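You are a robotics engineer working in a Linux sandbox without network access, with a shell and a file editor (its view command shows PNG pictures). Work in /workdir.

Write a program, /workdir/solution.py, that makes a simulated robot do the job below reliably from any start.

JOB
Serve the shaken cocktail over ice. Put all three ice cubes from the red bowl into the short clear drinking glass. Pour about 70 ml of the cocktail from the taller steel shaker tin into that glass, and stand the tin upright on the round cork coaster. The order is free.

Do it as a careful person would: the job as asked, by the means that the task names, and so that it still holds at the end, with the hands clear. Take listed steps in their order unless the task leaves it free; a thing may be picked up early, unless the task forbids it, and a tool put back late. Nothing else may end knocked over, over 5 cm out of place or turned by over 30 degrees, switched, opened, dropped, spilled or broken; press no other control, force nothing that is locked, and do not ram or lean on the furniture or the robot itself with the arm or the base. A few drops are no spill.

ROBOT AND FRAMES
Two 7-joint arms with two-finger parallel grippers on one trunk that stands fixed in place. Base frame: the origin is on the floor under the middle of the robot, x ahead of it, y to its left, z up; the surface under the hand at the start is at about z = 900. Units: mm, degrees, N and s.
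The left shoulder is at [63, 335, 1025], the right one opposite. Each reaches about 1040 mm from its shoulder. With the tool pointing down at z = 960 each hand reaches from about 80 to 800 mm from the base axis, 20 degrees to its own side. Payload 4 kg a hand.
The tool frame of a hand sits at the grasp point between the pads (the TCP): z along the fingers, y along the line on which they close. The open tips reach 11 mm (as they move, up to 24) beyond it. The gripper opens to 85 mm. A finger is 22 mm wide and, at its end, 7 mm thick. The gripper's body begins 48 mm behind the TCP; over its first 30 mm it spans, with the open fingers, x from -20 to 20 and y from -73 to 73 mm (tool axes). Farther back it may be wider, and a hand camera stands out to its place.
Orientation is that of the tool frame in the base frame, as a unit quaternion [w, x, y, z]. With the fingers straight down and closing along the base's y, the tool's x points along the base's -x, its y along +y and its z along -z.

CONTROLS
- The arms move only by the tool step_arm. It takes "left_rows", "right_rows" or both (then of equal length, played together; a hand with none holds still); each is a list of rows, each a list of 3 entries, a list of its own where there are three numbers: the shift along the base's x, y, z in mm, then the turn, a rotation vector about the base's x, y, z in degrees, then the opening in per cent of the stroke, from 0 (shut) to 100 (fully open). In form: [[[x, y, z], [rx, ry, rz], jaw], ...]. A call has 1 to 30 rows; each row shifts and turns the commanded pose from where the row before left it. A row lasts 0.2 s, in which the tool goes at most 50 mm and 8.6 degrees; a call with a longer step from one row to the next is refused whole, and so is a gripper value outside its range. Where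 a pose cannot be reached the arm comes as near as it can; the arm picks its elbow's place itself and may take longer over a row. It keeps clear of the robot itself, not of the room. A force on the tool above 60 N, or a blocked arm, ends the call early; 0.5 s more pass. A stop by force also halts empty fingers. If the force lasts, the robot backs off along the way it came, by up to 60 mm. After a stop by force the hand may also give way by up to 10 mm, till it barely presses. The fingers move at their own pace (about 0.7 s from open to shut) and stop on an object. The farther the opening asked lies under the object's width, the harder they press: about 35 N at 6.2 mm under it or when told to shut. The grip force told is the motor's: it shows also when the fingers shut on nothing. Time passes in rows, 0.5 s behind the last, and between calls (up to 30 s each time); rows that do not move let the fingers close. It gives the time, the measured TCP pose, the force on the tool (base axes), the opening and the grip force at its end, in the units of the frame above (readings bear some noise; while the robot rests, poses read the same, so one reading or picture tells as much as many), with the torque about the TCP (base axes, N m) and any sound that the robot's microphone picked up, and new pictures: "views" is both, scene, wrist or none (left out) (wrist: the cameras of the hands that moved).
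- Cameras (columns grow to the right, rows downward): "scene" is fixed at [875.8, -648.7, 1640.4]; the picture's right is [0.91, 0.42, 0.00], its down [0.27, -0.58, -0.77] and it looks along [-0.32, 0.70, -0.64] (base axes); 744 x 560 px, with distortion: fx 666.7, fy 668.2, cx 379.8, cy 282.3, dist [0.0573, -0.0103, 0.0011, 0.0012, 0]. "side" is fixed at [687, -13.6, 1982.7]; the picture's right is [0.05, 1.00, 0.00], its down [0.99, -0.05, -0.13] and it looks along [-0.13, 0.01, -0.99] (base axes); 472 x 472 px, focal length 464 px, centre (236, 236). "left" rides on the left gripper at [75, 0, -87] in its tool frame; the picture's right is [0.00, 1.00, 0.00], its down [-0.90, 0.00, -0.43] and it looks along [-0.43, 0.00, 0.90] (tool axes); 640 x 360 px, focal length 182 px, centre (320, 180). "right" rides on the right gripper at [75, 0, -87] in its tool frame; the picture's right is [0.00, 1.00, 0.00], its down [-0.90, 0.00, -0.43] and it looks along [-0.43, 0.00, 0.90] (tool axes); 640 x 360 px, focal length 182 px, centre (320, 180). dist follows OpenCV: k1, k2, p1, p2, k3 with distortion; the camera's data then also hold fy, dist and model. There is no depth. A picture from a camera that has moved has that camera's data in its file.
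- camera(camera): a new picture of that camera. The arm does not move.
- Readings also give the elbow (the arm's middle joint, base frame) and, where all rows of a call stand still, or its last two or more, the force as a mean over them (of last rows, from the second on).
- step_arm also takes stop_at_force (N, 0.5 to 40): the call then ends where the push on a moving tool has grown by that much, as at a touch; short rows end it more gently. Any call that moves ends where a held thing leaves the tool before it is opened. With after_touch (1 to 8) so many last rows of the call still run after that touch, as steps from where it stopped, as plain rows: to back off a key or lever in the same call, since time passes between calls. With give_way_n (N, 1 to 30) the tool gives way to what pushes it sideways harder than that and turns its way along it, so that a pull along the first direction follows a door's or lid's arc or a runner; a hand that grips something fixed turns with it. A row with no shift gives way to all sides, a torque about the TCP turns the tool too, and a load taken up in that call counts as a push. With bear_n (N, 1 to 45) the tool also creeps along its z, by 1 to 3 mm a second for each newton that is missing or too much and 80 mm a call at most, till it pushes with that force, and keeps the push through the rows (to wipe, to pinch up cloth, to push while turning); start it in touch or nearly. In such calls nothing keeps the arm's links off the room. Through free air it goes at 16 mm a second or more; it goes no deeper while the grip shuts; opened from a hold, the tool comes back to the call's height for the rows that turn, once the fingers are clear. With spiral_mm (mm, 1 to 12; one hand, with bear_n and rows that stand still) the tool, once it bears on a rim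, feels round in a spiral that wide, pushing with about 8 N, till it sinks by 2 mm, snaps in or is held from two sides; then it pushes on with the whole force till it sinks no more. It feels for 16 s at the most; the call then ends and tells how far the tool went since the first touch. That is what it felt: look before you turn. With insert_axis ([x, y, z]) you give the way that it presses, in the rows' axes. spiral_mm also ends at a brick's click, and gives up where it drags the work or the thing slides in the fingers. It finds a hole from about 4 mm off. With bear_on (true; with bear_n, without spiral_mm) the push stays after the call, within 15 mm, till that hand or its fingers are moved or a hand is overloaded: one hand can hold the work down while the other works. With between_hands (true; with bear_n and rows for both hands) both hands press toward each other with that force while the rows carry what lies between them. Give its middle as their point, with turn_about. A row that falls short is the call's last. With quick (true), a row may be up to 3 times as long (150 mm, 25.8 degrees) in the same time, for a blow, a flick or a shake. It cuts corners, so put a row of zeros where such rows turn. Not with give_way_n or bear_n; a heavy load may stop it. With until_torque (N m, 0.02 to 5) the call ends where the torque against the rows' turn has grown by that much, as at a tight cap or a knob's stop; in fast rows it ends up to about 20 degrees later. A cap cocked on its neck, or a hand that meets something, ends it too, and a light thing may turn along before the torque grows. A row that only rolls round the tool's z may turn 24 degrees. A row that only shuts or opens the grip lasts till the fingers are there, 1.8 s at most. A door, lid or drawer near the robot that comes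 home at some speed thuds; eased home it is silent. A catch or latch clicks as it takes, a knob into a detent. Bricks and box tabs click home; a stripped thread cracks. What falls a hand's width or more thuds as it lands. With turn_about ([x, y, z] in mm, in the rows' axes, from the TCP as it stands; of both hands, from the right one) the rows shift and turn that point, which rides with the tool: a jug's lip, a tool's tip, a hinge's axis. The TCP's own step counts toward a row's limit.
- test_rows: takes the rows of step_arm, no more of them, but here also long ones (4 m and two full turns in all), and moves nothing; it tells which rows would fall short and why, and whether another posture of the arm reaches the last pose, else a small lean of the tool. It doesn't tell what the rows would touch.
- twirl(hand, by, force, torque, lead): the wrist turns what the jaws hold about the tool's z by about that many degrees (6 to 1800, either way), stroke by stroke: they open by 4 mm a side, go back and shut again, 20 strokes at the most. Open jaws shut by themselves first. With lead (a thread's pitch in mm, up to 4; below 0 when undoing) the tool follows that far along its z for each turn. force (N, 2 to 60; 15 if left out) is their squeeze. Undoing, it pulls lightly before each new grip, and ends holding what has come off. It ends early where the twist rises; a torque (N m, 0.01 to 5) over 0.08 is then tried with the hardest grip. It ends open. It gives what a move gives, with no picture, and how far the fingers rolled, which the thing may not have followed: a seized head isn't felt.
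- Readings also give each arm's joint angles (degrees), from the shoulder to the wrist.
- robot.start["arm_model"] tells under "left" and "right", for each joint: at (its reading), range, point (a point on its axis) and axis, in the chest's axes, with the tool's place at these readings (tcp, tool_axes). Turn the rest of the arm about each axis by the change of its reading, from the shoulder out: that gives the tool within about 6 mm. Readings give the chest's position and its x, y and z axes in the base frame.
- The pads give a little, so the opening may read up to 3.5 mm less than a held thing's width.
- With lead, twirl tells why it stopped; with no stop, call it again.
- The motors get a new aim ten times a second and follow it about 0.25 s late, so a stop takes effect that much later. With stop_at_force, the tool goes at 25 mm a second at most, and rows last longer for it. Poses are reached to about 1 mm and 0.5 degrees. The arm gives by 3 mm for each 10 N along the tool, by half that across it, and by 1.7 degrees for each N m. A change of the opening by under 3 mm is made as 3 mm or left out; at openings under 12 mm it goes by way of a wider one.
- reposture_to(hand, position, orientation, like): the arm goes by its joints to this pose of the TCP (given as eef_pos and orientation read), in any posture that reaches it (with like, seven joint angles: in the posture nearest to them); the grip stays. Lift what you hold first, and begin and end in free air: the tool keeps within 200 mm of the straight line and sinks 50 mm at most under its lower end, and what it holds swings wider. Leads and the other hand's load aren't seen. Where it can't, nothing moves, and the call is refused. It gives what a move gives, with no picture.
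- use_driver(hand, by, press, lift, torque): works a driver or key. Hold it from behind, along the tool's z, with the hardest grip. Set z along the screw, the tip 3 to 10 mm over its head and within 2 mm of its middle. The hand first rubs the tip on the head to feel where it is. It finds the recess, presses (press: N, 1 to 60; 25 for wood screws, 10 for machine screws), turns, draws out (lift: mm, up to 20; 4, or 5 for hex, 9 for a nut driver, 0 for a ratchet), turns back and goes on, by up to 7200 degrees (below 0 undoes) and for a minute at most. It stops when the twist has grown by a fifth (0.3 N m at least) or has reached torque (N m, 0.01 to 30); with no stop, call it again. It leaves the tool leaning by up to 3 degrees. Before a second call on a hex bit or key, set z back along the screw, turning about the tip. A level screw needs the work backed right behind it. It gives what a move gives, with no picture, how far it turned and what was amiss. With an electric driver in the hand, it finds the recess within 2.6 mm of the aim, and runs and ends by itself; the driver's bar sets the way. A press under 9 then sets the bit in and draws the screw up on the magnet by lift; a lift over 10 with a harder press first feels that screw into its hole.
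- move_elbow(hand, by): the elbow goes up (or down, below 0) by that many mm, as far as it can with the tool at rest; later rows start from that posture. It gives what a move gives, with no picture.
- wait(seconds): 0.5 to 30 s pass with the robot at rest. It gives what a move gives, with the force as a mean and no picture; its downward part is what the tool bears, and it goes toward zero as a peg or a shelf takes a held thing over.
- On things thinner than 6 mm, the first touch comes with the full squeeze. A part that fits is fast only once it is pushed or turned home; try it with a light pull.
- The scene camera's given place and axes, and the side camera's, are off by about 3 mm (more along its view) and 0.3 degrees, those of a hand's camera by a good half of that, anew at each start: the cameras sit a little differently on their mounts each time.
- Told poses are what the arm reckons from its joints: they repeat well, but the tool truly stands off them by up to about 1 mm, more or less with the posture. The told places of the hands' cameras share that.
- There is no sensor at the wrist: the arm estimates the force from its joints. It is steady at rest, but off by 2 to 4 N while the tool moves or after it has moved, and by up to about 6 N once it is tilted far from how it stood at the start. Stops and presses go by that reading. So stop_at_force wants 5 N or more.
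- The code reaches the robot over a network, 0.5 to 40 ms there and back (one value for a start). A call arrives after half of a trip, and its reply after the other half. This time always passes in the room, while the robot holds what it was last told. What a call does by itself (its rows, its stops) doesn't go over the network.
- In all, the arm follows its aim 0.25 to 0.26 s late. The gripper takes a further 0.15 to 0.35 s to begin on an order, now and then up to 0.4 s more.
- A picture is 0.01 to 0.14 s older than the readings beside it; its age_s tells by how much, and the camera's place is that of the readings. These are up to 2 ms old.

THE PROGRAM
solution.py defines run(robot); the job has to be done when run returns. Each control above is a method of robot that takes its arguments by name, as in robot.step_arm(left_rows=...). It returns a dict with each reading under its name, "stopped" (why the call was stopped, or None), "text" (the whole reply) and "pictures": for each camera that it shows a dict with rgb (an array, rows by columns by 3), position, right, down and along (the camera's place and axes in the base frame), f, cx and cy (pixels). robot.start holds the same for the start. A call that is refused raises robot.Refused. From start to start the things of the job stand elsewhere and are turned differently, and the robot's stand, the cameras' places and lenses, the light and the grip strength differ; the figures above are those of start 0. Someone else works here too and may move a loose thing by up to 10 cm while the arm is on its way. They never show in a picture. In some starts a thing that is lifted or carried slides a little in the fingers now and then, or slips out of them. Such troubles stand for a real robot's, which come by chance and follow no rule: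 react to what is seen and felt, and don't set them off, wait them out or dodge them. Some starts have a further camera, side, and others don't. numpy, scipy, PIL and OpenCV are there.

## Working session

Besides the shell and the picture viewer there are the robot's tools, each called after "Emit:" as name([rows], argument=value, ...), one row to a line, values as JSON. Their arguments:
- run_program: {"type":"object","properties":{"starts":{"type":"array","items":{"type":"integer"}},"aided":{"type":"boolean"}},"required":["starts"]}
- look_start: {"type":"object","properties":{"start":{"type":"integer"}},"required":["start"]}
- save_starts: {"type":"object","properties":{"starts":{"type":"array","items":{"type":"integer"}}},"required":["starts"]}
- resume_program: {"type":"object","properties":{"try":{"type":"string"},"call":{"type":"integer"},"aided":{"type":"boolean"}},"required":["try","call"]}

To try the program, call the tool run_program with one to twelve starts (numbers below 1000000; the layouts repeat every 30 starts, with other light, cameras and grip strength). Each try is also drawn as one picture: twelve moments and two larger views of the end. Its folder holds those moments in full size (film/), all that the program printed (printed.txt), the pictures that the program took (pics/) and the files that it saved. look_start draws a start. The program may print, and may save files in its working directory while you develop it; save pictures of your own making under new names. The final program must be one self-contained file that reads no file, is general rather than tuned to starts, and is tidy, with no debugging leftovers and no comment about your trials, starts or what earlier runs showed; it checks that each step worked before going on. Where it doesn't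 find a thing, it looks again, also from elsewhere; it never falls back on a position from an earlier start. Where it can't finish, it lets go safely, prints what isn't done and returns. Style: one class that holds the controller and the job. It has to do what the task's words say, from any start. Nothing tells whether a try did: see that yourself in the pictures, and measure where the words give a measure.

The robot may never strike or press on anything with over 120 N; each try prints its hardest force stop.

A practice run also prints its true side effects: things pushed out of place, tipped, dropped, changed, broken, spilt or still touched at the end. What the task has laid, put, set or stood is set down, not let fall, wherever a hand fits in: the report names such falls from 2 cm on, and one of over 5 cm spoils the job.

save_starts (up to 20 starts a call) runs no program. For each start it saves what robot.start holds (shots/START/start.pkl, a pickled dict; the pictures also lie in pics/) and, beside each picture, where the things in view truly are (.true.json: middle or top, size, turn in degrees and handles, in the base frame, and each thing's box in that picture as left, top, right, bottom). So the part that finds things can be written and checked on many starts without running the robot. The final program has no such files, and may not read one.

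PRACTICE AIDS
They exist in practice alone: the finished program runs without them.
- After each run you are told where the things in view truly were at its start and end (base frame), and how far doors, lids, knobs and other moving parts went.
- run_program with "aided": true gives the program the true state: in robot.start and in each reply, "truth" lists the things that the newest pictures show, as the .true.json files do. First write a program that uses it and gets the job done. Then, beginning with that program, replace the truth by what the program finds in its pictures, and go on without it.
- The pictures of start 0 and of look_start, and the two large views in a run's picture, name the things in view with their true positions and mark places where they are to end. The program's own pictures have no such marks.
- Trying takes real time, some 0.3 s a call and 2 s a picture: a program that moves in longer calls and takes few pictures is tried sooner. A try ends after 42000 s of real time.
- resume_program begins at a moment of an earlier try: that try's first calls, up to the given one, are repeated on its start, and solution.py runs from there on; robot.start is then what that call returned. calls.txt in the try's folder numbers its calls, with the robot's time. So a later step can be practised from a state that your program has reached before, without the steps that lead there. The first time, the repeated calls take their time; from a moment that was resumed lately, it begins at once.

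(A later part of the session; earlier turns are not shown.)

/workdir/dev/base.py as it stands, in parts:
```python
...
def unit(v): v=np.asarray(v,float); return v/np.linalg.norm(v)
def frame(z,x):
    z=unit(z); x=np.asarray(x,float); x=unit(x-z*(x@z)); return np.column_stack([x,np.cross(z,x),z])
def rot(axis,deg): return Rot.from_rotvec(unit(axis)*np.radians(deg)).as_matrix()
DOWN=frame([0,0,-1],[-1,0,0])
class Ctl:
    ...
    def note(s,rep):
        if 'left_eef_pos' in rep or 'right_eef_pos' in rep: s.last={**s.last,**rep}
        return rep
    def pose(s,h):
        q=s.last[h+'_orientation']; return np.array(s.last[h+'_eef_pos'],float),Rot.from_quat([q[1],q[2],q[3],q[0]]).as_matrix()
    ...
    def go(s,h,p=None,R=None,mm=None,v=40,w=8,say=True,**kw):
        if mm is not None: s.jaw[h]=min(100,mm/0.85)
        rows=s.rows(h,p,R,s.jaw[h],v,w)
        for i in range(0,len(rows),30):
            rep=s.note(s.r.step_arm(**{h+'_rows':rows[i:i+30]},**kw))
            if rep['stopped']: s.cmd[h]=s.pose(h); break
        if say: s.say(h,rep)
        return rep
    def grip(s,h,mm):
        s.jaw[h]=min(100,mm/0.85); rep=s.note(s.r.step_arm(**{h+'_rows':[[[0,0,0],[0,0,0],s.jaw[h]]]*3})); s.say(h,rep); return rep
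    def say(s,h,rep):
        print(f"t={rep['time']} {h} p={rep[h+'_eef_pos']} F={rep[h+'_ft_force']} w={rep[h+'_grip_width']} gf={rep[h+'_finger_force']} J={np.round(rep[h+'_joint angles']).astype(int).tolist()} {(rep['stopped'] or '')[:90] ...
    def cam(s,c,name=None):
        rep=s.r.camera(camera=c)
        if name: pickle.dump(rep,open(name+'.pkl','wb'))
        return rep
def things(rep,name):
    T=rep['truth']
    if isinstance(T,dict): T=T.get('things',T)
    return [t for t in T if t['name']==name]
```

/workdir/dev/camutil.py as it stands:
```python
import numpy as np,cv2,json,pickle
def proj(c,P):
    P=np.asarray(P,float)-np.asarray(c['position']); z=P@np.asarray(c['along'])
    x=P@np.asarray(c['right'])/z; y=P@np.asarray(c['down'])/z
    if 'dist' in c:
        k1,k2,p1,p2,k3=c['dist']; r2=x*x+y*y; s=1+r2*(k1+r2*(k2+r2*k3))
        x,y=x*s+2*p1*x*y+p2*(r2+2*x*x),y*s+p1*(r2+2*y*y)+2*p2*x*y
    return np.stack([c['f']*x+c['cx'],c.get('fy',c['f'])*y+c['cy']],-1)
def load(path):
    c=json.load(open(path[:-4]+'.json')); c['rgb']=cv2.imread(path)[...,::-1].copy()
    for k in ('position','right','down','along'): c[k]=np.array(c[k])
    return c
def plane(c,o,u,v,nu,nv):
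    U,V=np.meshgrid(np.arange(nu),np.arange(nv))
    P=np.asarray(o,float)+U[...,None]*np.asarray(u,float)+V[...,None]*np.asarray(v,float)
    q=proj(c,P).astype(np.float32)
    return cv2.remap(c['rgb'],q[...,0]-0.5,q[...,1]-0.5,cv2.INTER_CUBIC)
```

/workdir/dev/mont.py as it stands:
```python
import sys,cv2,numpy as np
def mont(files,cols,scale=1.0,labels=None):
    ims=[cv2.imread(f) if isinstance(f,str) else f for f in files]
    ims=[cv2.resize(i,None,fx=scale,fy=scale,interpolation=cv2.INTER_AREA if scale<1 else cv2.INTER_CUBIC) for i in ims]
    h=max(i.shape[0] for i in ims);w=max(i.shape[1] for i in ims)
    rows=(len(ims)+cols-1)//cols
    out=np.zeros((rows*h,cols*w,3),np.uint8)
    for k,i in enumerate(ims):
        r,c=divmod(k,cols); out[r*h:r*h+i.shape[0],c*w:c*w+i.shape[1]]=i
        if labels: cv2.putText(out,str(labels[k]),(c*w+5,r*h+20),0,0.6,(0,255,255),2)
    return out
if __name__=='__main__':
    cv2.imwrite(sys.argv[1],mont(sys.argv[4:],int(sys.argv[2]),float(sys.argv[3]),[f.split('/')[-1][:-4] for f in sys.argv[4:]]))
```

View /workdir/view/a.png

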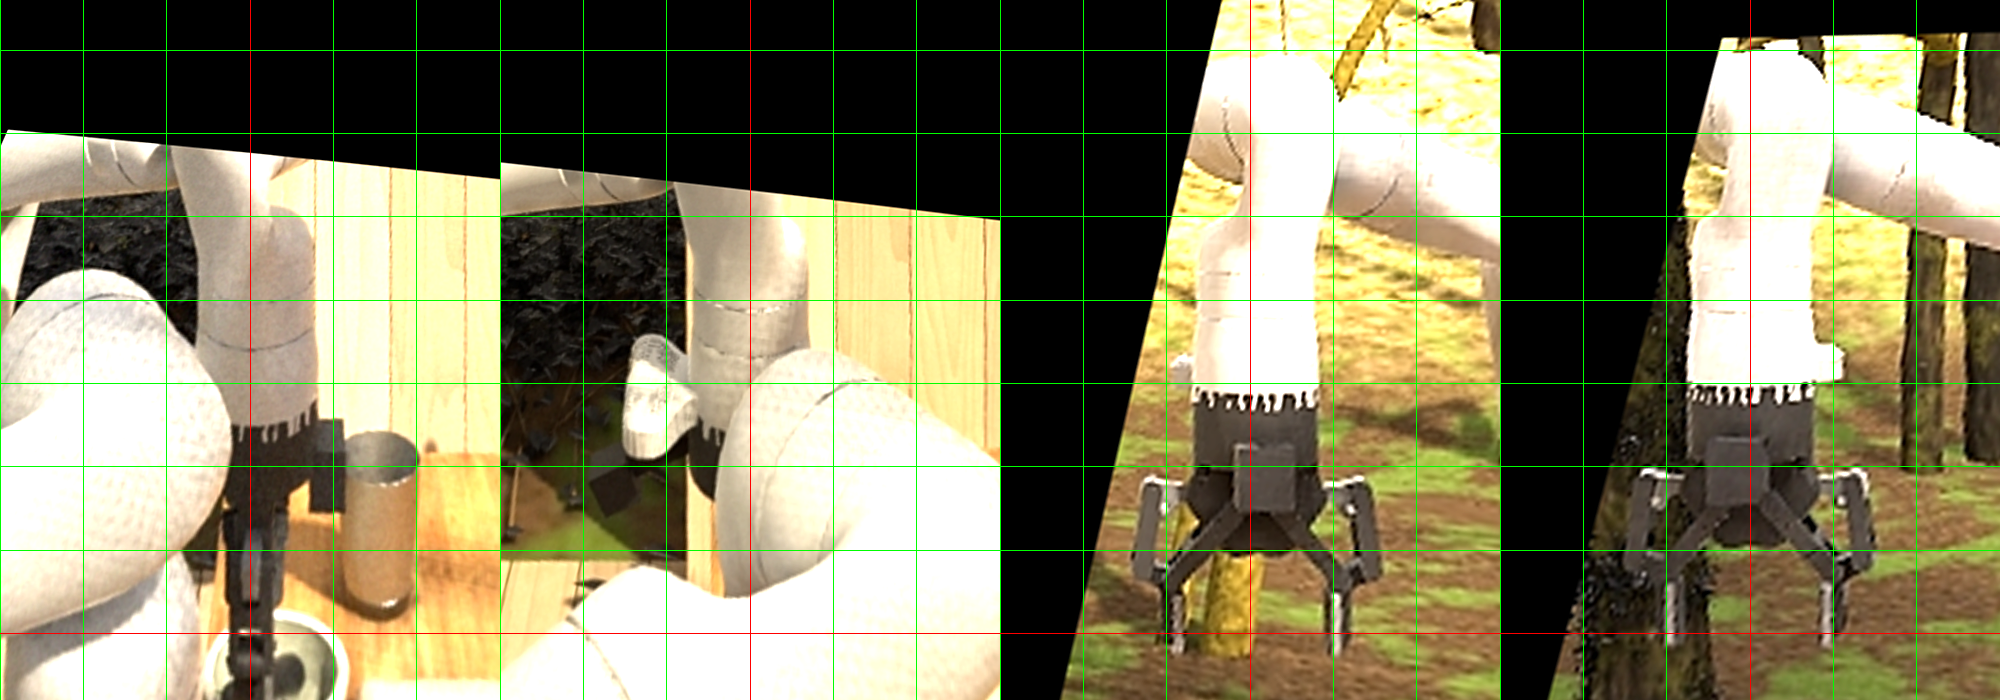

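```bash
cd /workdir; cat > dev/layouts.py <<'E'
import json,glob,numpy as np
def layout(s):
    th={}
    for f in glob.glob(f'/workdir/shots/{s}/pics/*.true.json'):
        for t in json.load(open(f))['things']: th.setdefault(t['name'],set()).add(tuple(t['centre']))
    cubes=np.array(sorted(th['ice cube']))
    g=lambda n: np.array(list(th[n])[0][:2])
    return dict(tin=g('large shaker tin'),glass=g('cocktail glass'),coaster=g('coaster'),bowl=cubes[0][:2]+[30,3],cubes=cubes)
E
cat > dev/kin.py <<'E'
import numpy as np,pickle
from base import frame,rot,unit,Rot
class Arm:
    def __init__(s,m,chest=(0,0,1024.8)):
        s.at=np.array(m['at']);s.range=np.array(m['range']);s.pt=np.array(m['point'])+chest;s.ax=np.array([unit(a) for a in m['axis']])
        s.tcp=np.array(m['tcp'])+chest;s.R=np.array(m['tool_axes']).T
    def fk(s,q):
        q=np.atleast_2d(q);n=len(q);R=np.tile(np.eye(3),(n,1,1));t=np.zeros((n,3));P=[];A=[]
        for j in range(7):
            P.append(R@s.pt[j]+t);A.append(R@s.ax[j])
            Rj=Rot.from_rotvec(np.radians(q[:,j]-s.at[j])[:,None]*s.ax[j]).as_matrix()
            t=t+np.einsum('nij,nj->ni',R,s.pt[j]-Rj@s.pt[j]);R=R@Rj
        return R@s.tcp+t,R@s.R,np.stack(P,1),np.stack(A,1)
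    def ik(s,p,R,q0,it=60,w3=0.1):
        q=np.array(np.broadcast_to(q0,(len(p),7)),float)
        for i in range(it):
            pc,Rc,P,A=s.fk(q)
            e=np.concatenate([(p-pc)/300,Rot.from_matrix(R@Rc.transpose(0,2,1)).as_rotvec()],1)
            e*=np.minimum(1,0.4/np.maximum(np.linalg.norm(e,axis=1,keepdims=True),1e-9))
            J=np.concatenate([np.cross(A,pc[:,None]-P)/300,A],2).transpose(0,2,1)
            Ji=J.transpose(0,2,1)@np.linalg.inv(J@J.transpose(0,2,1)+1e-3*np.eye(6))
            mid=s.range.mean(1);half=np.ptp(s.range,axis=1)/2
            u=(q-mid)/half; g=-0.1*u**7; g[:,2]-=w3*np.radians(q[:,2])
            if i>it-8: g*=0
            dq=g+np.einsum('nij,nj->ni',Ji,e-np.einsum('nij,nj->ni',J,g))
            q=np.clip(q+np.degrees(dq),s.range[:,0],s.range[:,1])
        pc,Rc,P,A=s.fk(q)
        err=np.linalg.norm(p-pc,axis=1)+300*Rot.from_matrix(R@Rc.transpose(0,2,1)).magnitude()
        return q,err,P
d=pickle.load(open('/workdir/shots/0/start.pkl','rb'))
ARM={h:Arm(d['arm_model'][h]) for h in ('left','right')}
def side(yaw,pitch,up=1):
    y,p=np.radians([yaw,pitch]); return frame([np.cos(y)*np.cos(p),np.sin(y)*np.cos(p),-np.sin(p)],[0,0,up])
E
python3 - <<'E'
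import sys; sys.path.insert(0,'dev')
from kin import *; from layouts import layout
np.set_printoptions(linewidth=200,suppress=True,precision=0)
print(ARM['right'].fk([-6.7,31.6,-15.9,87.3,9.4,62.5,168.7])[0])
yaws=np.arange(-120,121,10)
print('      ',''.join(f'{y:5d}' for y in yaws))
for s in [1,3,7,25,28,2,12,5,26,17,8,15]:
  L=layout(s)
  for h in ('left','right'):
    a=ARM[h]; best=np.full(len(yaws),-99.)
    p=np.tile([*L['tin'],972],(len(yaws),1));R=np.array([side(y,8) for y in yaws])
    for j1 in (-60,0,40,100):
      for j5,j6 in ((0,-60),(90,-90),(-90,-90),(90,90),(-90,90)):
        q,err,P=a.ik(p,R,[j1,25,0,125,j5,j6,-20],w3=0.03)
        m=np.minimum(q-a.range[:,0],a.range[:,1]-q).min(1); m[(err>3)|(P[:,3,2]<1150)]=-99; best=np.maximum(best,m)
    print(f'{s:2d} {h[0]}  ',''.join(f'{b:5.0f}' if b>-99 else '    .' for b in best),L['tin'])
E
```

```text
[[ 549. -300.  930.]]
        -120 -110 -100  -90  -80  -70  -60  -50  -40  -30  -20  -10    0   10   20   30   40   50   60   70   80   90  100  110  120
 1 l      32   25   16    7    .    .    .    .    .    .    .    .    .    7   17   24   29   30   26   19   12    5    .    .    . [320. 109.]
 1 r       .    .    .    .    .    .    .    1   15   25   33   33   37   27   17    8    1    .    .    .    2   10   19   29   39 [320. 109.]
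 3 l      34   28   19   10    0    .    .    .    .    .    .    .    .    5   15   23   31   30   27   21   14    7    .    .    . [338. 118.]
 3 r       .    .    .    .    .    .    .    .   15   25   34   34   38   28   19   10    3    .    .    .    6   14   22   33   40 [338. 118.]
 7 l      33   27   18    8    .    .    .    .    .    .    .    .    .    8   18   26   29   31   25   18   11    4    .    .    . [333. 100.]
 7 r       .    .    .    .    .    .    .    6   17   26   34   34   35   25   15    7    .    .    .    .    3   11   20   30   40 [333. 100.]
25 l      35   31   24   15    6    .    .    .    .    .    .    .    .    .    6   16   24   30   31   26   20   13    6    .    . [351. 159.]
25 r       .    .    .    .    .    .    .    .    .   22   32   38   40   36   26   18   11    6    4    7   12   20   28   38   42 [351. 159.]
28 l      34   32   23   13    4    .    .    .    .    .    .    .    .    6   15   24   31   30   27   20   13    5    .    .    . [361. 111.]
28 r       .    .    .    .    .    .    .    .   17   27   36   36   37   27   17    9    3    .    .    2    9   16   26   36   39 [361. 111.]
 2 l      36   36   31   21   11    2    .    .    .    .    .    5   14   24   34   33   33   25   17    7    .    .    .    .    . [414.  15.]
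 2 r       .    .    .    .    .    .   12   22   31   34   37   29   19   10    2    .    .    .    .    4   12   21   31   38   36 [414.  15.]
12 l      25   32   31   31   21   12    2    .    .    .    .    .    .    .    1   11   22   30   30   31   24   17    9    0    . [427. 199.]
12 r       .    .    .    .    .    .    .    .    .    .   34   45   47   45   36   28   22   19   18   21   28   35   45   48   42 [427. 199.]
 5 l      36   35   29   19   10    0    .    .    .    .    .    .    8   18   28   34   33   28   20   11    2    .    .    .    . [406.  46.]
 5 r       .    .    .    .    .    .    6   18   27   36   35   35   25   15    7    0    .    .    .    4   11   21   31   40   36 [406.  46.]
26 l      21   29   33   33   27   17    8    .    .    .    .    .    .    .    6   16   27   35   33   29   22   13    4    .    . [468. 187.]
26 r       .    .    .    .    .    .    .    .    .   17   38   55   55   44   35   28   23   21   22   26   33   41   52   45   38 [468. 187.]
17 l      25   33   32   34   24   14    5    .    .    .    .    .    .    7   16   26   35   32   32   22   14    5    .    .    . [471. 131.]
17 r       .    .    .    .    .    .    .    .   16   32   43   42   43   34   25   19   14   13   15   21   28   38   48   41   36 [471. 131.]
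 8 l      24   32   33   39   29   19   10    3    .    .    .    1    8   17   27   37   36   36   27   15    2    .    .    .    . [509.  83.]
 8 r       .    .    .    .    .    .    .    .   27   38   40   46   36   27   20   15   12   13   17   24   32   42   44   39   31 [509.  83.]
15 l      19   28   36   37   35   25   15    8    1    .    .    2    9   17   27   37   38   38   28   17    .    .    .    .    . [537.  97.]
15 r       .    .    .    .    .    .    .    .   26   39   42   48   41   32   24   19   17   18   22   30   39   48   43   37   28 [537.  97.]
```

```bash
cd /workdir; python3 - <<'E'
s=open('dev/base.py').read()
s=s.replace("        if say: s.say(h,rep)\n        return rep\n    def grip","        if np.linalg.norm(s.cmd[h][0]-s.pose(h)[0])>6: print('SHORT',s.cmd[h][0]); s.cmd[h]=s.pose(h)\n        if say: s.say(h,rep)\n        return rep\n    def grip")
s=s.replace("    def say(s,h,rep):","""    def repost(s,h,p,R,like):
        q=Rot.from_matrix(R).as_quat()
        rep=s.note(s.r.reposture_to(hand=h,position=[float(v) for v in p],orientation=[float(q[3]),*map(float,q[:3])],like=[float(v) for v in like])); s.cmd[h]=s.pose(h); s.say(h,rep); return rep
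    def say(s,h,rep):""")
open('dev/base.py','w').write(s)
E
cat > solution.py <<'E'
import sys,os; sys.path.insert(0,'/workdir/dev')
from base import *
from kin import *
def run(robot):
    c=Ctl(robot)
    tin=np.array(things(robot.start,'large shaker tin')[0]['centre']);g=np.array(things(robot.start,'cocktail glass')[0]['centre'])
    c.go('right',[400,-350,1226],DOWN)
    c.go('left',[tin[0]+75,tin[1],1130],DOWN); c.cam('left')
    c.go('left',[tin[0]+55,tin[1],1110],DOWN); c.cam('left')
    c.go('left',[tin[0],tin[1],1200],DOWN)
    R=side(40,8); p=np.array([tin[0],tin[1],968.]); pre=p-R[:,2]*100
    hi=pre+[0,0,200]
    print(robot.test_rows(left_rows=[[(hi-c.pose('left')[0]).tolist(),np.degrees(Rot.from_matrix(R@DOWN.T).as_rotvec()).tolist(),100]]))
    q,err,P=ARM['left'].ik(hi[None],R[None],[40,25,0,110,60,-90,-20],w3=0.03); print(q,err)
    if q[0,5]>0: return
    c.repost('left',hi,R,q[0]); c.cam('left'); c.cam('scene')
    c.go('left',pre,R); c.cam('left')
    c.go('left',p-R[:,2]*50,R,v=15); c.cam('left')
    c.go('left',p,R,v=10); c.cam('left');c.cam('side')
    c.grip('left',0)
    c.note(robot.wait(seconds=2));print(c.last['text'])
    c.go('left',p+[0,0,30],R,v=6)
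    c.note(robot.wait(seconds=2));print(c.last['text'])
    rep=c.cam('scene'); print(things(rep,'large shaker tin'))
E
```

```text
(no output)
```

Emit:
run_program(starts=[17], aided=true)

```text
start 17: the program ran to its end; ended at 31 s after 22 calls; force stops 0; side effects: large tin is still touched; picture: runs/007_start17/film.png
truly, at the start (base frame, mm): ice cube middle [579.0, -250.0, 916.0], turned 90.0 degrees; cocktail glass middle [774.0, 122.0, 958.0], turned 150.0 degrees; ice cube middle [608.0, -247.0, 916.0], turned 90.0 degrees; ice cube middle [548.0, -250.0, 917.0], turned 90.0 degrees; large shaker tin middle [471.0, 131.0, 989.0], turned -94.0 degrees; coaster middle [612.0, 187.0, 903.0], turned -70.0 degrees; cocktail strainer middle [457.0, -116.0, 908.0], turned 116.0 degrees; rosemary sprig middle [403.0, 264.0, 904.0], turned -30.0 degrees; rosemary sprig middle [458.0, 249.0, 909.0], turned -11.0 degrees; rosemary sprig middle [414.0, 309.0, 922.0], turned 166.0 degrees; rosemary sprig middle [458.0, 307.0, 922.0], turned -100.0 degrees; rosemary sprig middle [436.0, 308.0, 913.0], turned 175.0 degrees; rosemary sprig middle [398.0, 314.0, 904.0], turned -53.0 degrees; rosemary sprig middle [440.0, 304.0, 904.0], turned -54.0 degrees; red ice bowl middle [578.0, -247.0, 948.0], turned 90.0 degrees; rosemary sprig middle [432.0, 332.0, 911.0], turned 174.0 degrees
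truly, at the end (base frame, mm): ice cube middle [579.0, -250.0, 916.0], turned 90.0 degrees; cocktail glass middle [774.0, 122.0, 958.0], turned 150.0 degrees; ice cube middle [608.0, -247.0, 916.0], turned 90.0 degrees; ice cube middle [548.0, -250.0, 917.0], turned 90.0 degrees; large shaker tin middle [471.0, 132.0, 1019.0], turned -94.0 degrees; coaster middle [612.0, 187.0, 903.0], turned -70.0 degrees; rosemary sprig middle [458.0, 249.0, 909.0], turned -11.0 degrees; rosemary sprig middle [403.0, 264.0, 904.0], turned -30.0 degrees; rosemary sprig middle [484.0, 297.0, 904.0], turned -55.0 degrees; rosemary sprig middle [458.0, 307.0, 922.0], turned -100.0 degrees; rosemary sprig middle [440.0, 304.0, 904.0], turned -54.0 degrees; rosemary sprig middle [436.0, 308.0, 913.0], turned 175.0 degrees; rosemary sprig middle [414.0, 309.0, 922.0], turned 166.0 degrees; rosemary sprig middle [504.0, 321.0, 904.0], turned -62.0 degrees; rosemary sprig middle [398.0, 314.0, 904.0], turned -53.0 degrees; rosemary sprig middle [432.0, 332.0, 911.0], turned 174.0 degrees
': {}}
[[  87.76641071   29.29554553   15.29472202   93.59561275 -116.23982967
  -102.19777561   55.00551672]] [6.87224932e-13]
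t=18.3 left p=[395.5, 67.4, 1182.3] F=[-0.3, 0.1, -1.1] w=85.2 gf=0.1 J=[87, 29, 14, 94, -116, -103, 55]  {}
t=20.1 left p=[394.9, 67.7, 981.1] F=[0.5, -1.3, -1.0] w=85.2 gf=0.1 J=[85, 50, 10, 102, -122, -90, 29]  {}
t=21.4 left p=[432.5, 99.5, 974.6] F=[-0.6, -1.1, -0.2] w=85.2 gf=0.0 J=[81, 49, 13, 106, -118, -84, 27]  {}
t=22.9 left p=[470.2, 131.7, 967.6] F=[0.1, -1.4, -1.3] w=85.2 gf=0.1 J=[76, 49, 15, 110, -113, -79, 24]  {}
t=24.6 left p=[470.3, 131.3, 967.7] F=[0.2, -1.8, -1.3] w=74.5 gf=40.5 J=[76, 49, 15, 110, -113, -79, 25]  {}
time: 27.1
left_eef_pos: [470.3, 131.3, 967.7]
left_orientation: [-0.226, 0.708, 0.258, 0.617]
left_ft_force: [0.1, -1.7, -1.3]
left_mean force: [0.12, -1.76, -1.29]
left_ft_torque: [0.16, 0.17, 0.22]
left_grip_width: 74.5
left_finger_force: 40.1
left_joint angles: [76.2, 49.4, 15.0, 109.8, -112.7, -78.8, 24.7]
left_elbow: [141.9, 19.9, 1298.0]
right_eef_pos: [399.5, -350.6, 1226.2]
right_orientation: [0.0, 0.0, 1.0, 0.0]
right_ft_force: [0.1, -1.1, -0.4]
right_mean force: [0.09, -1.19, -0.48]
right_ft_torque: [0.26, 0.03, 0.18]
right_grip_width: 85.2
right_finger_force: 0.1
right_joint angles: [-44.4, 9.7, -51.8, 66.4, 8.0, 107.5, 175.4]
right_elbow: [102.1, -381.9, 1439.9]
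chest position: [0.0, -0.0, 1024.8]
chest axes: [[1.0, 0.0, 0.0], [0.0, 1.0, 0.0], [0.0, 0.0, 1.0]]
t=28.6 left p=[470.5, 131.3, 997.9] F=[0.5, -0.2, -4.5] w=74.5 gf=40.6 J=[76, 45, 15, 110, -112, -80, 28]  {}
time: 31.1
left_eef_pos: [470.5, 131.3, 997.7]
left_orientation: [-0.226, 0.708, 0.259, 0.617]
left_ft_force: [0.5, -0.2, -4.5]
left_mean force: [0.46, -0.23, -4.54]
left_ft_torque: [0.39, 0.27, 0.04]
left_grip_width: 74.5
left_finger_force: 40.4
left_joint angles: [76.4, 45.4, 15.3, 109.9, -112.5, -80.4, 28.1]
left_elbow: [135.8, 39.0, 1318.9]
right_eef_pos: [399.5, -350.6, 1226.2]
right_orientation: [0.0, 0.0, 1.0, 0.0]
right_ft_force: [0.1, -1.2, -0.4]
right_mean force: [0.07, -1.2, -0.46]
right_ft_torque: [0.27, 0.04, 0.18]
right_grip_width: 85.2
right_finger_force: 0.0
right_joint angles: [-44.4, 9.7, -51.8, 66.4, 8.0, 107.5, 175.4]
right_elbow: [102.1, -381.9, 1439.9]
chest position: [0.0, -0.0, 1024.8]
chest axes: [[1.0, 0.0, 0.0], [0.0, 1.0, 0.0], [0.0, 0.0, 1.0]]
[{'name': 'large shaker tin', 'centre': [471.0, 132.0, 1019.0], 'size': [94.0, 94.0, 178.0], 'yaw': -94.0, 'tilt': 0, 'foot_top_z': [930.0, 1108.0]}]
```

```bash
cd /workdir; grep -n "row\|posture" runs/007_start17/printed.txt | cut -c1-700; P=runs/007_start17/pics; ls $P | grep png | tr '\n' ' '; python3 dev/mont.py view/a.png 3 1 $(ls $P/0*[1-9]_left.png $P/0[1-9]0_left.png 2>/dev/null | sort) $(ls $P/*_scene.png | tail -1) $(ls $P/*_side.png | tail -1)
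```

```text
5:{'stopped': None, 'text': 'left hand would fall short: row 1 (row 1: joint 6 at its end (1 is at the shoulder); short by 89.0 mm and 132.0 degrees; another posture of the arm reaches the last pose)', 'left hand would fall short': 'row 1 (row 1: joint 6 at its end (1 is at the shoulder); short by 89.0 mm and 132.0 degrees; another posture of the arm reaches the last pose)', 'truth': [{'name': 'ice cube', 'centre': [579.0, -250.0, 916.0], 'size': [32.0, 28.0, 24.0], 'yaw': 90.0, 'tilt': 0, 'foot_top_z': [904.0, 928.0]}, {'name': 'cocktail glass', 'centre': [774.0, 122.0, 958.0], 'size': [76.0, 74.0, 115.0], 'yaw': 150.0, 'tilt': 0, 'foot_top_z': [900.0, 1015.0]}, {'name': 'ice cube', 'centre
000_left.png 000_right.png 000_scene.png 000_side.png 003_left.png 006_left.png 011_left.png 012_scene.png 014_left.png 016_left.png 018_left.png 019_side.png 026_scene.png 
```

View /workdir/view/a.png

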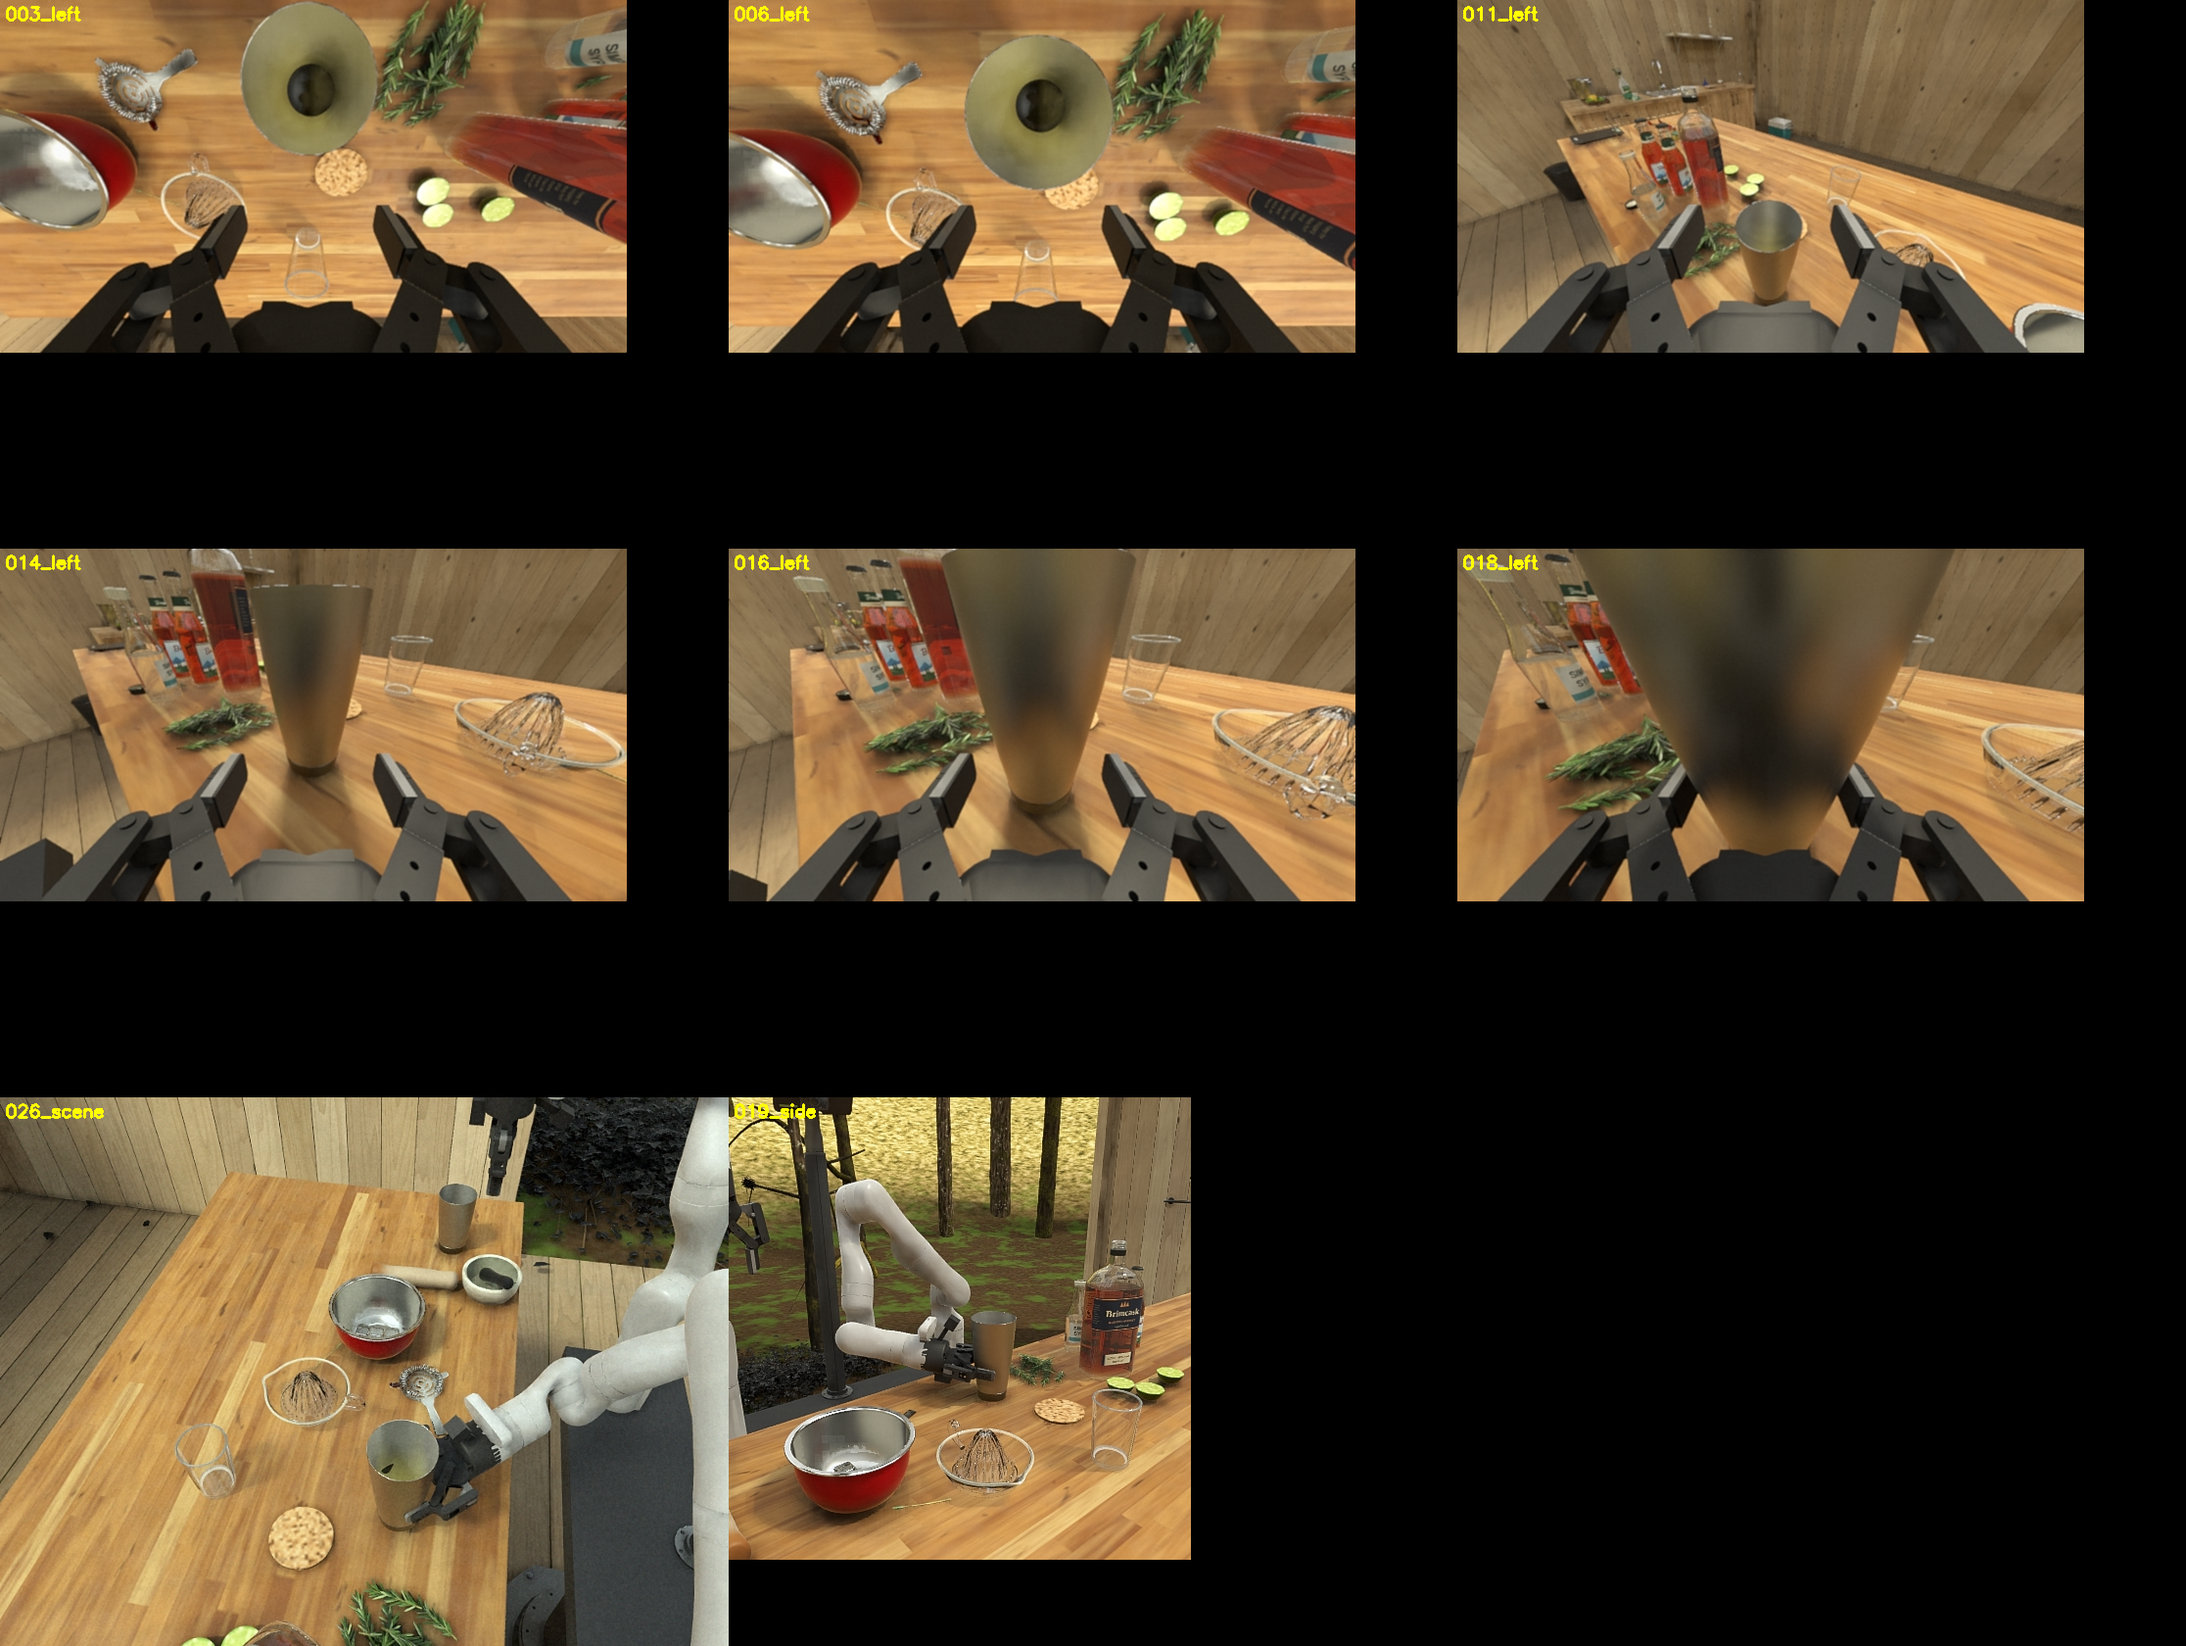

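```bash
cd /workdir; cat > solution.py <<'E'
import sys,os; sys.path.insert(0,'/workdir/dev')
from base import *
from kin import *
def run(robot):
    c=Ctl(robot); c.jaw['left']=0
    g=np.array([774.,122,1015])
    R0=side(40,8); lip_t=None
    yaw=10; R=side(yaw,8); hd=np.array([np.cos(np.radians(yaw)),np.sin(np.radians(yaw)),0]); right=np.cross(hd,[0,0,1])
    lip0=np.array([0,0,110.])+right*47
    def pose(a,lip):
        T=rot(hd,a); return lip-T@lip0,T@R
    c.go('left',[471,131,1100],R0,v=15)
    c.go('left',*pose(0,g-right*40+[0,0,200]),v=15,w=4)
    Rr=side(62,40,-1); c.go('right',[600,-200,1150],Rr,mm=0)
    d=unit([Rr[0,2],Rr[1,2],0]); c.go('right',g-d*110+[0,0,25],Rr,v=20)
    c.go('left',*pose(45,g-right*25+[0,0,50]),v=12,w=4)
    c.go('left',*pose(56,g-right*15+[0,0,22]),v=8,w=2)
    c.cam('right');c.cam('left');c.cam('side')
    for a in np.arange(58,86,1.5):
        c.go('left',*pose(a,g-right*15+[0,0,20]),v=8,w=1); print(a)
        rep=c.cam('right',f'a{a:.1f}_0')
        r=c.note(robot.wait(seconds=2)); print([l for l in r['text'].split('\n') if 'sound' in l or 'hear' in l],r['left_ft_force'],r['left_ft_torque'])
        rep=c.cam('right',f'a{a:.1f}_1')
    print(things(rep,'cocktail glass'),things(rep,'large shaker tin'),[t['name'] for t in rep['truth']])
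    c.cam('left');c.cam('side');c.cam('scene')
    c.go('left',*pose(50,g-right*25+[0,0,50]),v=12,w=4)
    c.go('left',*pose(0,g-right*40+[0,0,200]),v=15,w=4)
    c.cam('right','end')
E
```

```text
(no output)
```

Emit:
resume_program(try="007_start17", call=21, aided=true)

```text
start 17: the program ran to its end; ended at 119 s after 91 calls; force stops 0; side effects: large tin is still touched; picture: runs/008_start17/film.png
truly, at the start (base frame, mm): ice cube middle [579.0, -250.0, 916.0], turned 90.0 degrees; cocktail glass middle [774.0, 122.0, 958.0], turned 150.0 degrees; ice cube middle [608.0, -247.0, 916.0], turned 90.0 degrees; ice cube middle [548.0, -250.0, 917.0], turned 90.0 degrees; large shaker tin middle [471.0, 131.0, 989.0], turned -94.0 degrees; coaster middle [612.0, 187.0, 903.0], turned -70.0 degrees; cocktail strainer middle [457.0, -116.0, 908.0], turned 116.0 degrees; rosemary sprig middle [403.0, 264.0, 904.0], turned -30.0 degrees; rosemary sprig middle [458.0, 249.0, 909.0], turned -11.0 degrees; rosemary sprig middle [414.0, 309.0, 922.0], turned 166.0 degrees; rosemary sprig middle [458.0, 307.0, 922.0], turned -100.0 degrees; rosemary sprig middle [436.0, 308.0, 913.0], turned 175.0 degrees; rosemary sprig middle [398.0, 314.0, 904.0], turned -53.0 degrees; rosemary sprig middle [440.0, 304.0, 904.0], turned -54.0 degrees; red ice bowl middle [578.0, -247.0, 948.0], turned 90.0 degrees; rosemary sprig middle [432.0, 332.0, 911.0], turned 174.0 degrees
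truly, at the end (base frame, mm): ice cube middle [579.0, -250.0, 916.0], turned 90.0 degrees; cocktail glass middle [774.0, 122.0, 958.0], turned 150.0 degrees; ice cube middle [608.0, -247.0, 916.0], turned 90.0 degrees; ice cube middle [548.0, -250.0, 917.0], turned 90.0 degrees; large shaker tin middle [761.0, 207.0, 1134.0], turned -124.0 degrees; coaster middle [612.0, 187.0, 903.0], turned -70.0 degrees; red ice bowl middle [578.0, -247.0, 948.0], turned 90.0 degrees; glass citrus juicer middle [653.0, -60.0, 941.0], turned 174.0 degrees; stripped rosemary stalk middle [665.0, -185.0, 901.0], turned -115.0 degrees; lime half middle [695.0, 383.0, 913.0], turned 140.0 degrees; lime half middle [640.0, 358.0, 913.0], turned 90.0 degrees; cocktail strainer middle [457.0, -116.0, 908.0], turned 116.0 degrees; whiskey bottle middle [553.0, 430.0, 1058.0], turned 68.0 degrees; rosemary sprig middle [504.0, 321.0, 904.0], turned -62.0 degrees; rosemary sprig middle [484.0, 297.0, 904.0], turned -55.0 degrees; lime half middle [680.0, 497.0, 913.0], turned -170.0 degrees
.22, 0.1, 0.12]
t=76.2 left p=[751.6, 253.2, 1041.8] F=[1.5, -0.5, -4.7] w=72.8 gf=34.6 J=[52, 50, 45, 111, -44, -45, 64]  {}
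70.0
[] [1.4, -0.6, -4.7] [0.21, 0.18, 0.14]
t=79.7 left p=[751.6, 253.0, 1044.4] F=[0.7, -0.5, -4.2] w=72.8 gf=34.9 J=[53, 50, 45, 110, -44, -45, 65]  {}
71.5
[] [0.7, -0.5, -4.2] [0.15, 0.18, 0.07]
t=83.2 left p=[751.0, 252.1, 1047.8] F=[0.8, -0.3, -4.5] w=72.8 gf=34.3 J=[53, 50, 46, 110, -44, -44, 67]  {}
73.0
[] [0.8, -0.2, -4.6] [0.31, 0.13, 0.0]
t=86.6 left p=[751.1, 252.5, 1051.1] F=[0.7, -0.2, -4.6] w=72.8 gf=34.5 J=[54, 50, 47, 110, -44, -44, 68]  {}
74.5
[] [0.7, -0.2, -4.6] [0.25, 0.14, -0.1]
t=90.0 left p=[751.5, 251.0, 1054.0] F=[0.9, 0.6, -4.7] w=72.8 gf=34.9 J=[54, 50, 47, 110, -44, -43, 70]  {}
76.0
[] [0.9, 0.7, -4.7] [0.19, 0.11, -0.2]
t=93.5 left p=[751.1, 251.4, 1057.6] F=[1.6, 0.9, -4.4] w=72.8 gf=34.3 J=[55, 50, 48, 110, -44, -43, 71]  {}
77.5
[] [1.5, 0.9, -4.4] [0.24, 0.2, -0.2]
t=96.9 left p=[751.7, 250.4, 1060.1] F=[1.2, 0.7, -4.3] w=72.8 gf=34.8 J=[55, 50, 49, 110, -45, -43, 72]  {}
79.0
[] [1.2, 0.7, -4.3] [0.34, 0.21, -0.16]
t=100.3 left p=[752.0, 249.3, 1062.9] F=[1.1, 0.5, -4.5] w=72.8 gf=35.1 J=[56, 50, 50, 110, -45, -42, 74]  {}
80.5
[] [1.1, 0.5, -4.3] [0.29, 0.18, -0.09]
t=103.8 left p=[752.3, 248.8, 1066.5] F=[1.0, 0.9, -4.0] w=72.8 gf=34.6 J=[56, 50, 50, 110, -45, -42, 75]  {}
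82.0
[] [1.0, 0.9, -3.8] [0.25, 0.22, -0.16]
t=107.2 left p=[751.6, 248.0, 1069.4] F=[0.7, 0.4, -3.5] w=72.8 gf=34.7 J=[57, 50, 51, 110, -45, -41, 77]  {}
83.5
[] [0.7, 0.4, -3.4] [0.29, 0.19, -0.06]
t=110.7 left p=[751.9, 247.3, 1072.1] F=[1.0, 0.4, -3.2] w=72.8 gf=34.9 J=[57, 50, 52, 110, -45, -41, 78]  {}
85.0
[] [1.0, 0.5, -3.1] [0.23, 0.24, -0.19]
[{'name': 'cocktail glass', 'centre': [774.0, 122.0, 958.0], 'size': [76.0, 74.0, 115.0], 'yaw': 150.0, 'tilt': 0, 'foot_top_z': [900.0, 1015.0]}] [{'name': 'large shaker tin', 'centre': [758.0, 219.0, 1075.0], 'size': [94.0, 94.0, 178.0], 'yaw': -164.0, 'tilt': 85, 'foot_top_z': [1000.0, 1149.0]}] ['ice cube', 'cocktail glass', 'ice cube', 'ice cube', 'large shaker tin', 'coaster', 'lime half', 'lime half', 'red ice bowl', 'glass citrus juicer', 'stripped rosemary stalk', 'whiskey bottle', 'cocktail strainer', 'lime half', 'rosemary sprig', 'rosemary sprig']
t=115.5 left p=[750.7, 257.8, 1030.1] F=[1.7, 0.9, -3.2] w=72.8 gf=34.3 J=[46, 47, 37, 112, -41, -48, 48]  {}
t=118.6 left p=[759.9, 206.3, 1104.6] F=[0.8, 1.4, -3.7] w=72.8 gf=33.9 J=[40, 33, 23, 106, -45, -40, 19]  {}
```

```bash
cd /workdir; head -16 runs/008_start17/printed.txt | cut -c1-150; python3 - <<'E'
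import sys; sys.path.insert(0,'dev')
from camutil import *; from mont import mont
import glob
F=sorted(glob.glob('runs/008_start17/a*_1.pkl'))[4:]+['runs/008_start17/end.pkl']
ims=[pickle.load(open(f,'rb'))['pictures']['right']['rgb'][0:260,220:420,::-1][::-1,::-1] for f in F]
cv2.imwrite('view/a.png',mont(ims,8,1.25,[f.split('/')[-1][:-4] for f in F]))
E
```

```text
t=33.0 left p=[470.8, 130.9, 1100.1] F=[0.1, -0.8, -4.2] w=74.5 gf=40.9 J=[77, 33, 16, 107, -111, -87, 42]  {}
t=37.5 left p=[759.9, 207.1, 1102.9] F=[1.2, 0.7, -4.4] w=73.5 gf=38.0 J=[39, 33, 22, 106, -44, -41, 18]  {}
t=41.9 right p=[587.2, -200.6, 1176.1] F=[0.8, -2.1, -3.2] w=0.0 gf=33.3 J=[-25, 80, -154, 84, 89, 106, 175] stopped in row 10 (right hand): the arm w
SHORT [ 722.35812809   24.87576479 1040.        ]
t=43.0 right p=[609.9, -163.5, 1151.2] F=[1.7, -2.1, -1.3] w=0.0 gf=32.9 J=[-24, 81, -147, 84, 90, 99, 175]  {}
t=46.0 left p=[750.8, 254.4, 1019.7] F=[0.7, 1.1, -3.5] w=72.8 gf=34.2 J=[45, 47, 34, 112, -41, -49, 43]  {}
t=47.8 left p=[751.5, 251.2, 1013.7] F=[0.2, 0.5, -3.7] w=72.8 gf=34.3 J=[48, 50, 38, 111, -43, -48, 51]  {}
t=48.8 left p=[751.4, 251.7, 1015.7] F=[0.8, 0.5, -3.9] w=72.8 gf=34.5 J=[48, 50, 39, 111, -43, -48, 53]  {}
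58.0
[] [0.8, 0.5, -3.9] [0.14, 0.32, -0.03]
t=52.2 left p=[751.8, 252.0, 1019.5] F=[0.6, 0.6, -3.9] w=72.8 gf=34.4 J=[49, 50, 39, 111, -43, -47, 54]  {}
59.5
[] [0.6, 0.6, -3.9] [0.1, 0.22, -0.11]
t=55.6 left p=[751.1, 252.4, 1022.4] F=[0.8, 0.6, -3.5] w=72.8 gf=35.1 J=[50, 50, 40, 111, -43, -47, 56]  {}
61.0
[] [0.9, 0.7, -3.5] [0.0, 0.33, -0.12]
```

View /workdir/view/a.png

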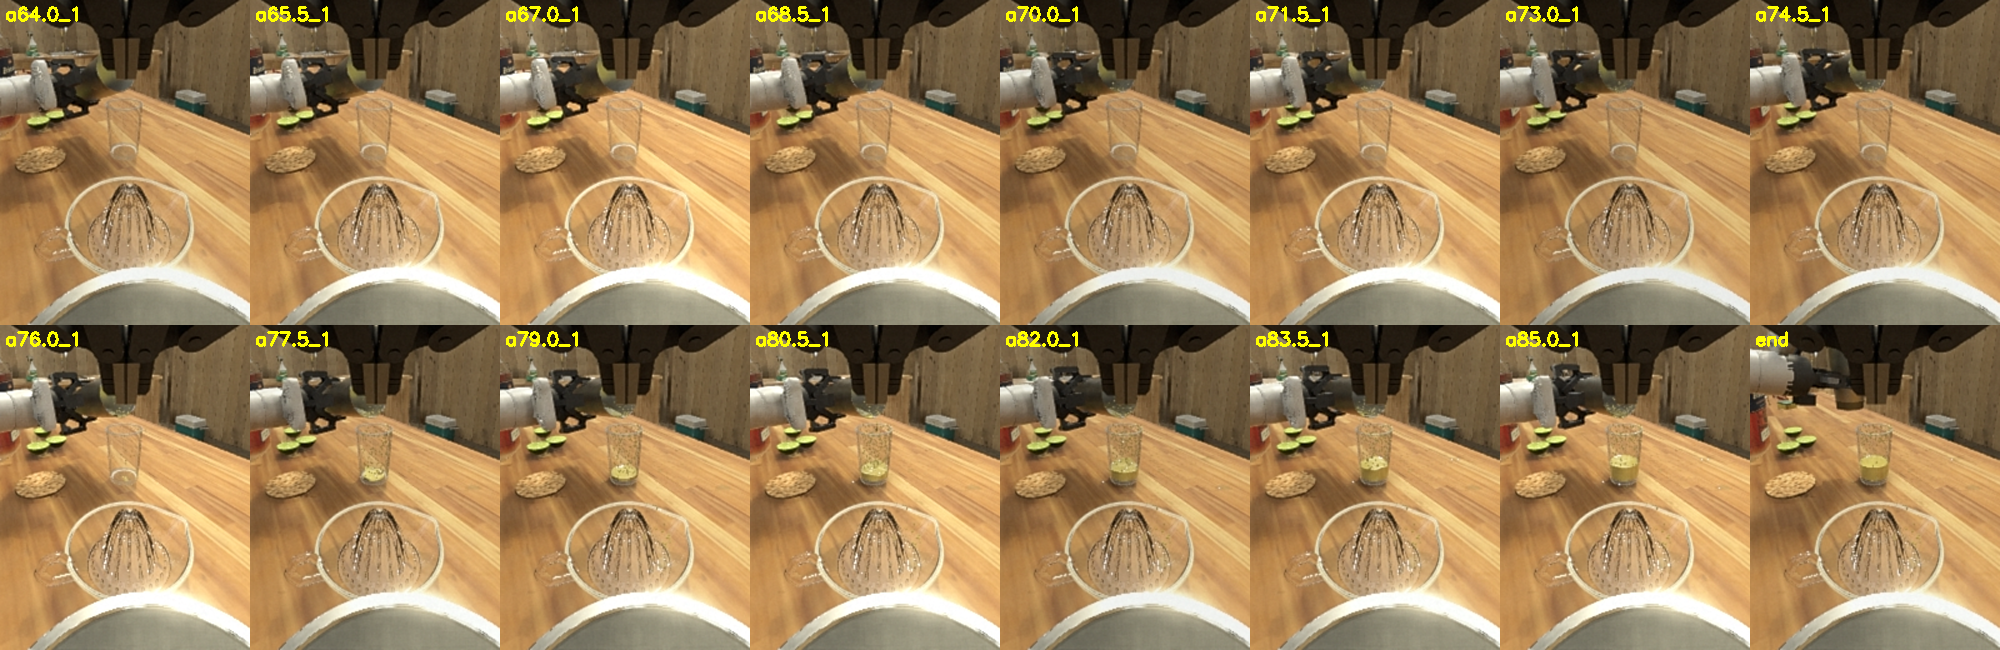

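```bash
cd /workdir; grep "t=41.9" runs/008_start17/printed.txt; python3 - <<'E'
import sys; sys.path.insert(0,'dev')
from camutil import *; from mont import mont
import glob
ims=[]
for n in ('side','scene'):
    f=sorted(glob.glob(f'runs/008_start17/pics/*_{n}.png'))[-1]; c=load(f); q=proj(c,[774,122,970])
    ims.append(cv2.resize(cv2.getRectSubPix(c['rgb'][...,::-1].copy(),(200,200),tuple(map(float,q))),None,fx=3.2,fy=3.2,interpolation=cv2.INTER_CUBIC))
f=sorted(glob.glob(f'runs/008_start17/pics/*_left.png'))[-1]; ims.append(cv2.imread(f))
for n in ('a77.5_0','a80.5_0','end'):
    im=pickle.load(open(f'runs/008_start17/{n}.pkl','rb'))['pictures']['right']['rgb'][70:230,240:400,::-1][::-1,::-1]; ims.append(cv2.resize(im,None,fx=4,fy=4,interpolation=cv2.INTER_CUBIC))
cv2.imwrite('view/a.png',mont(ims,3,1))
E
```

```text
t=41.9 right p=[587.2, -200.6, 1176.1] F=[0.8, -2.1, -3.2] w=0.0 gf=33.3 J=[-25, 80, -154, 84, 89, 106, 175] stopped in row 10 (right hand): the arm was blocked (upper arm on something outside); the  {}
```

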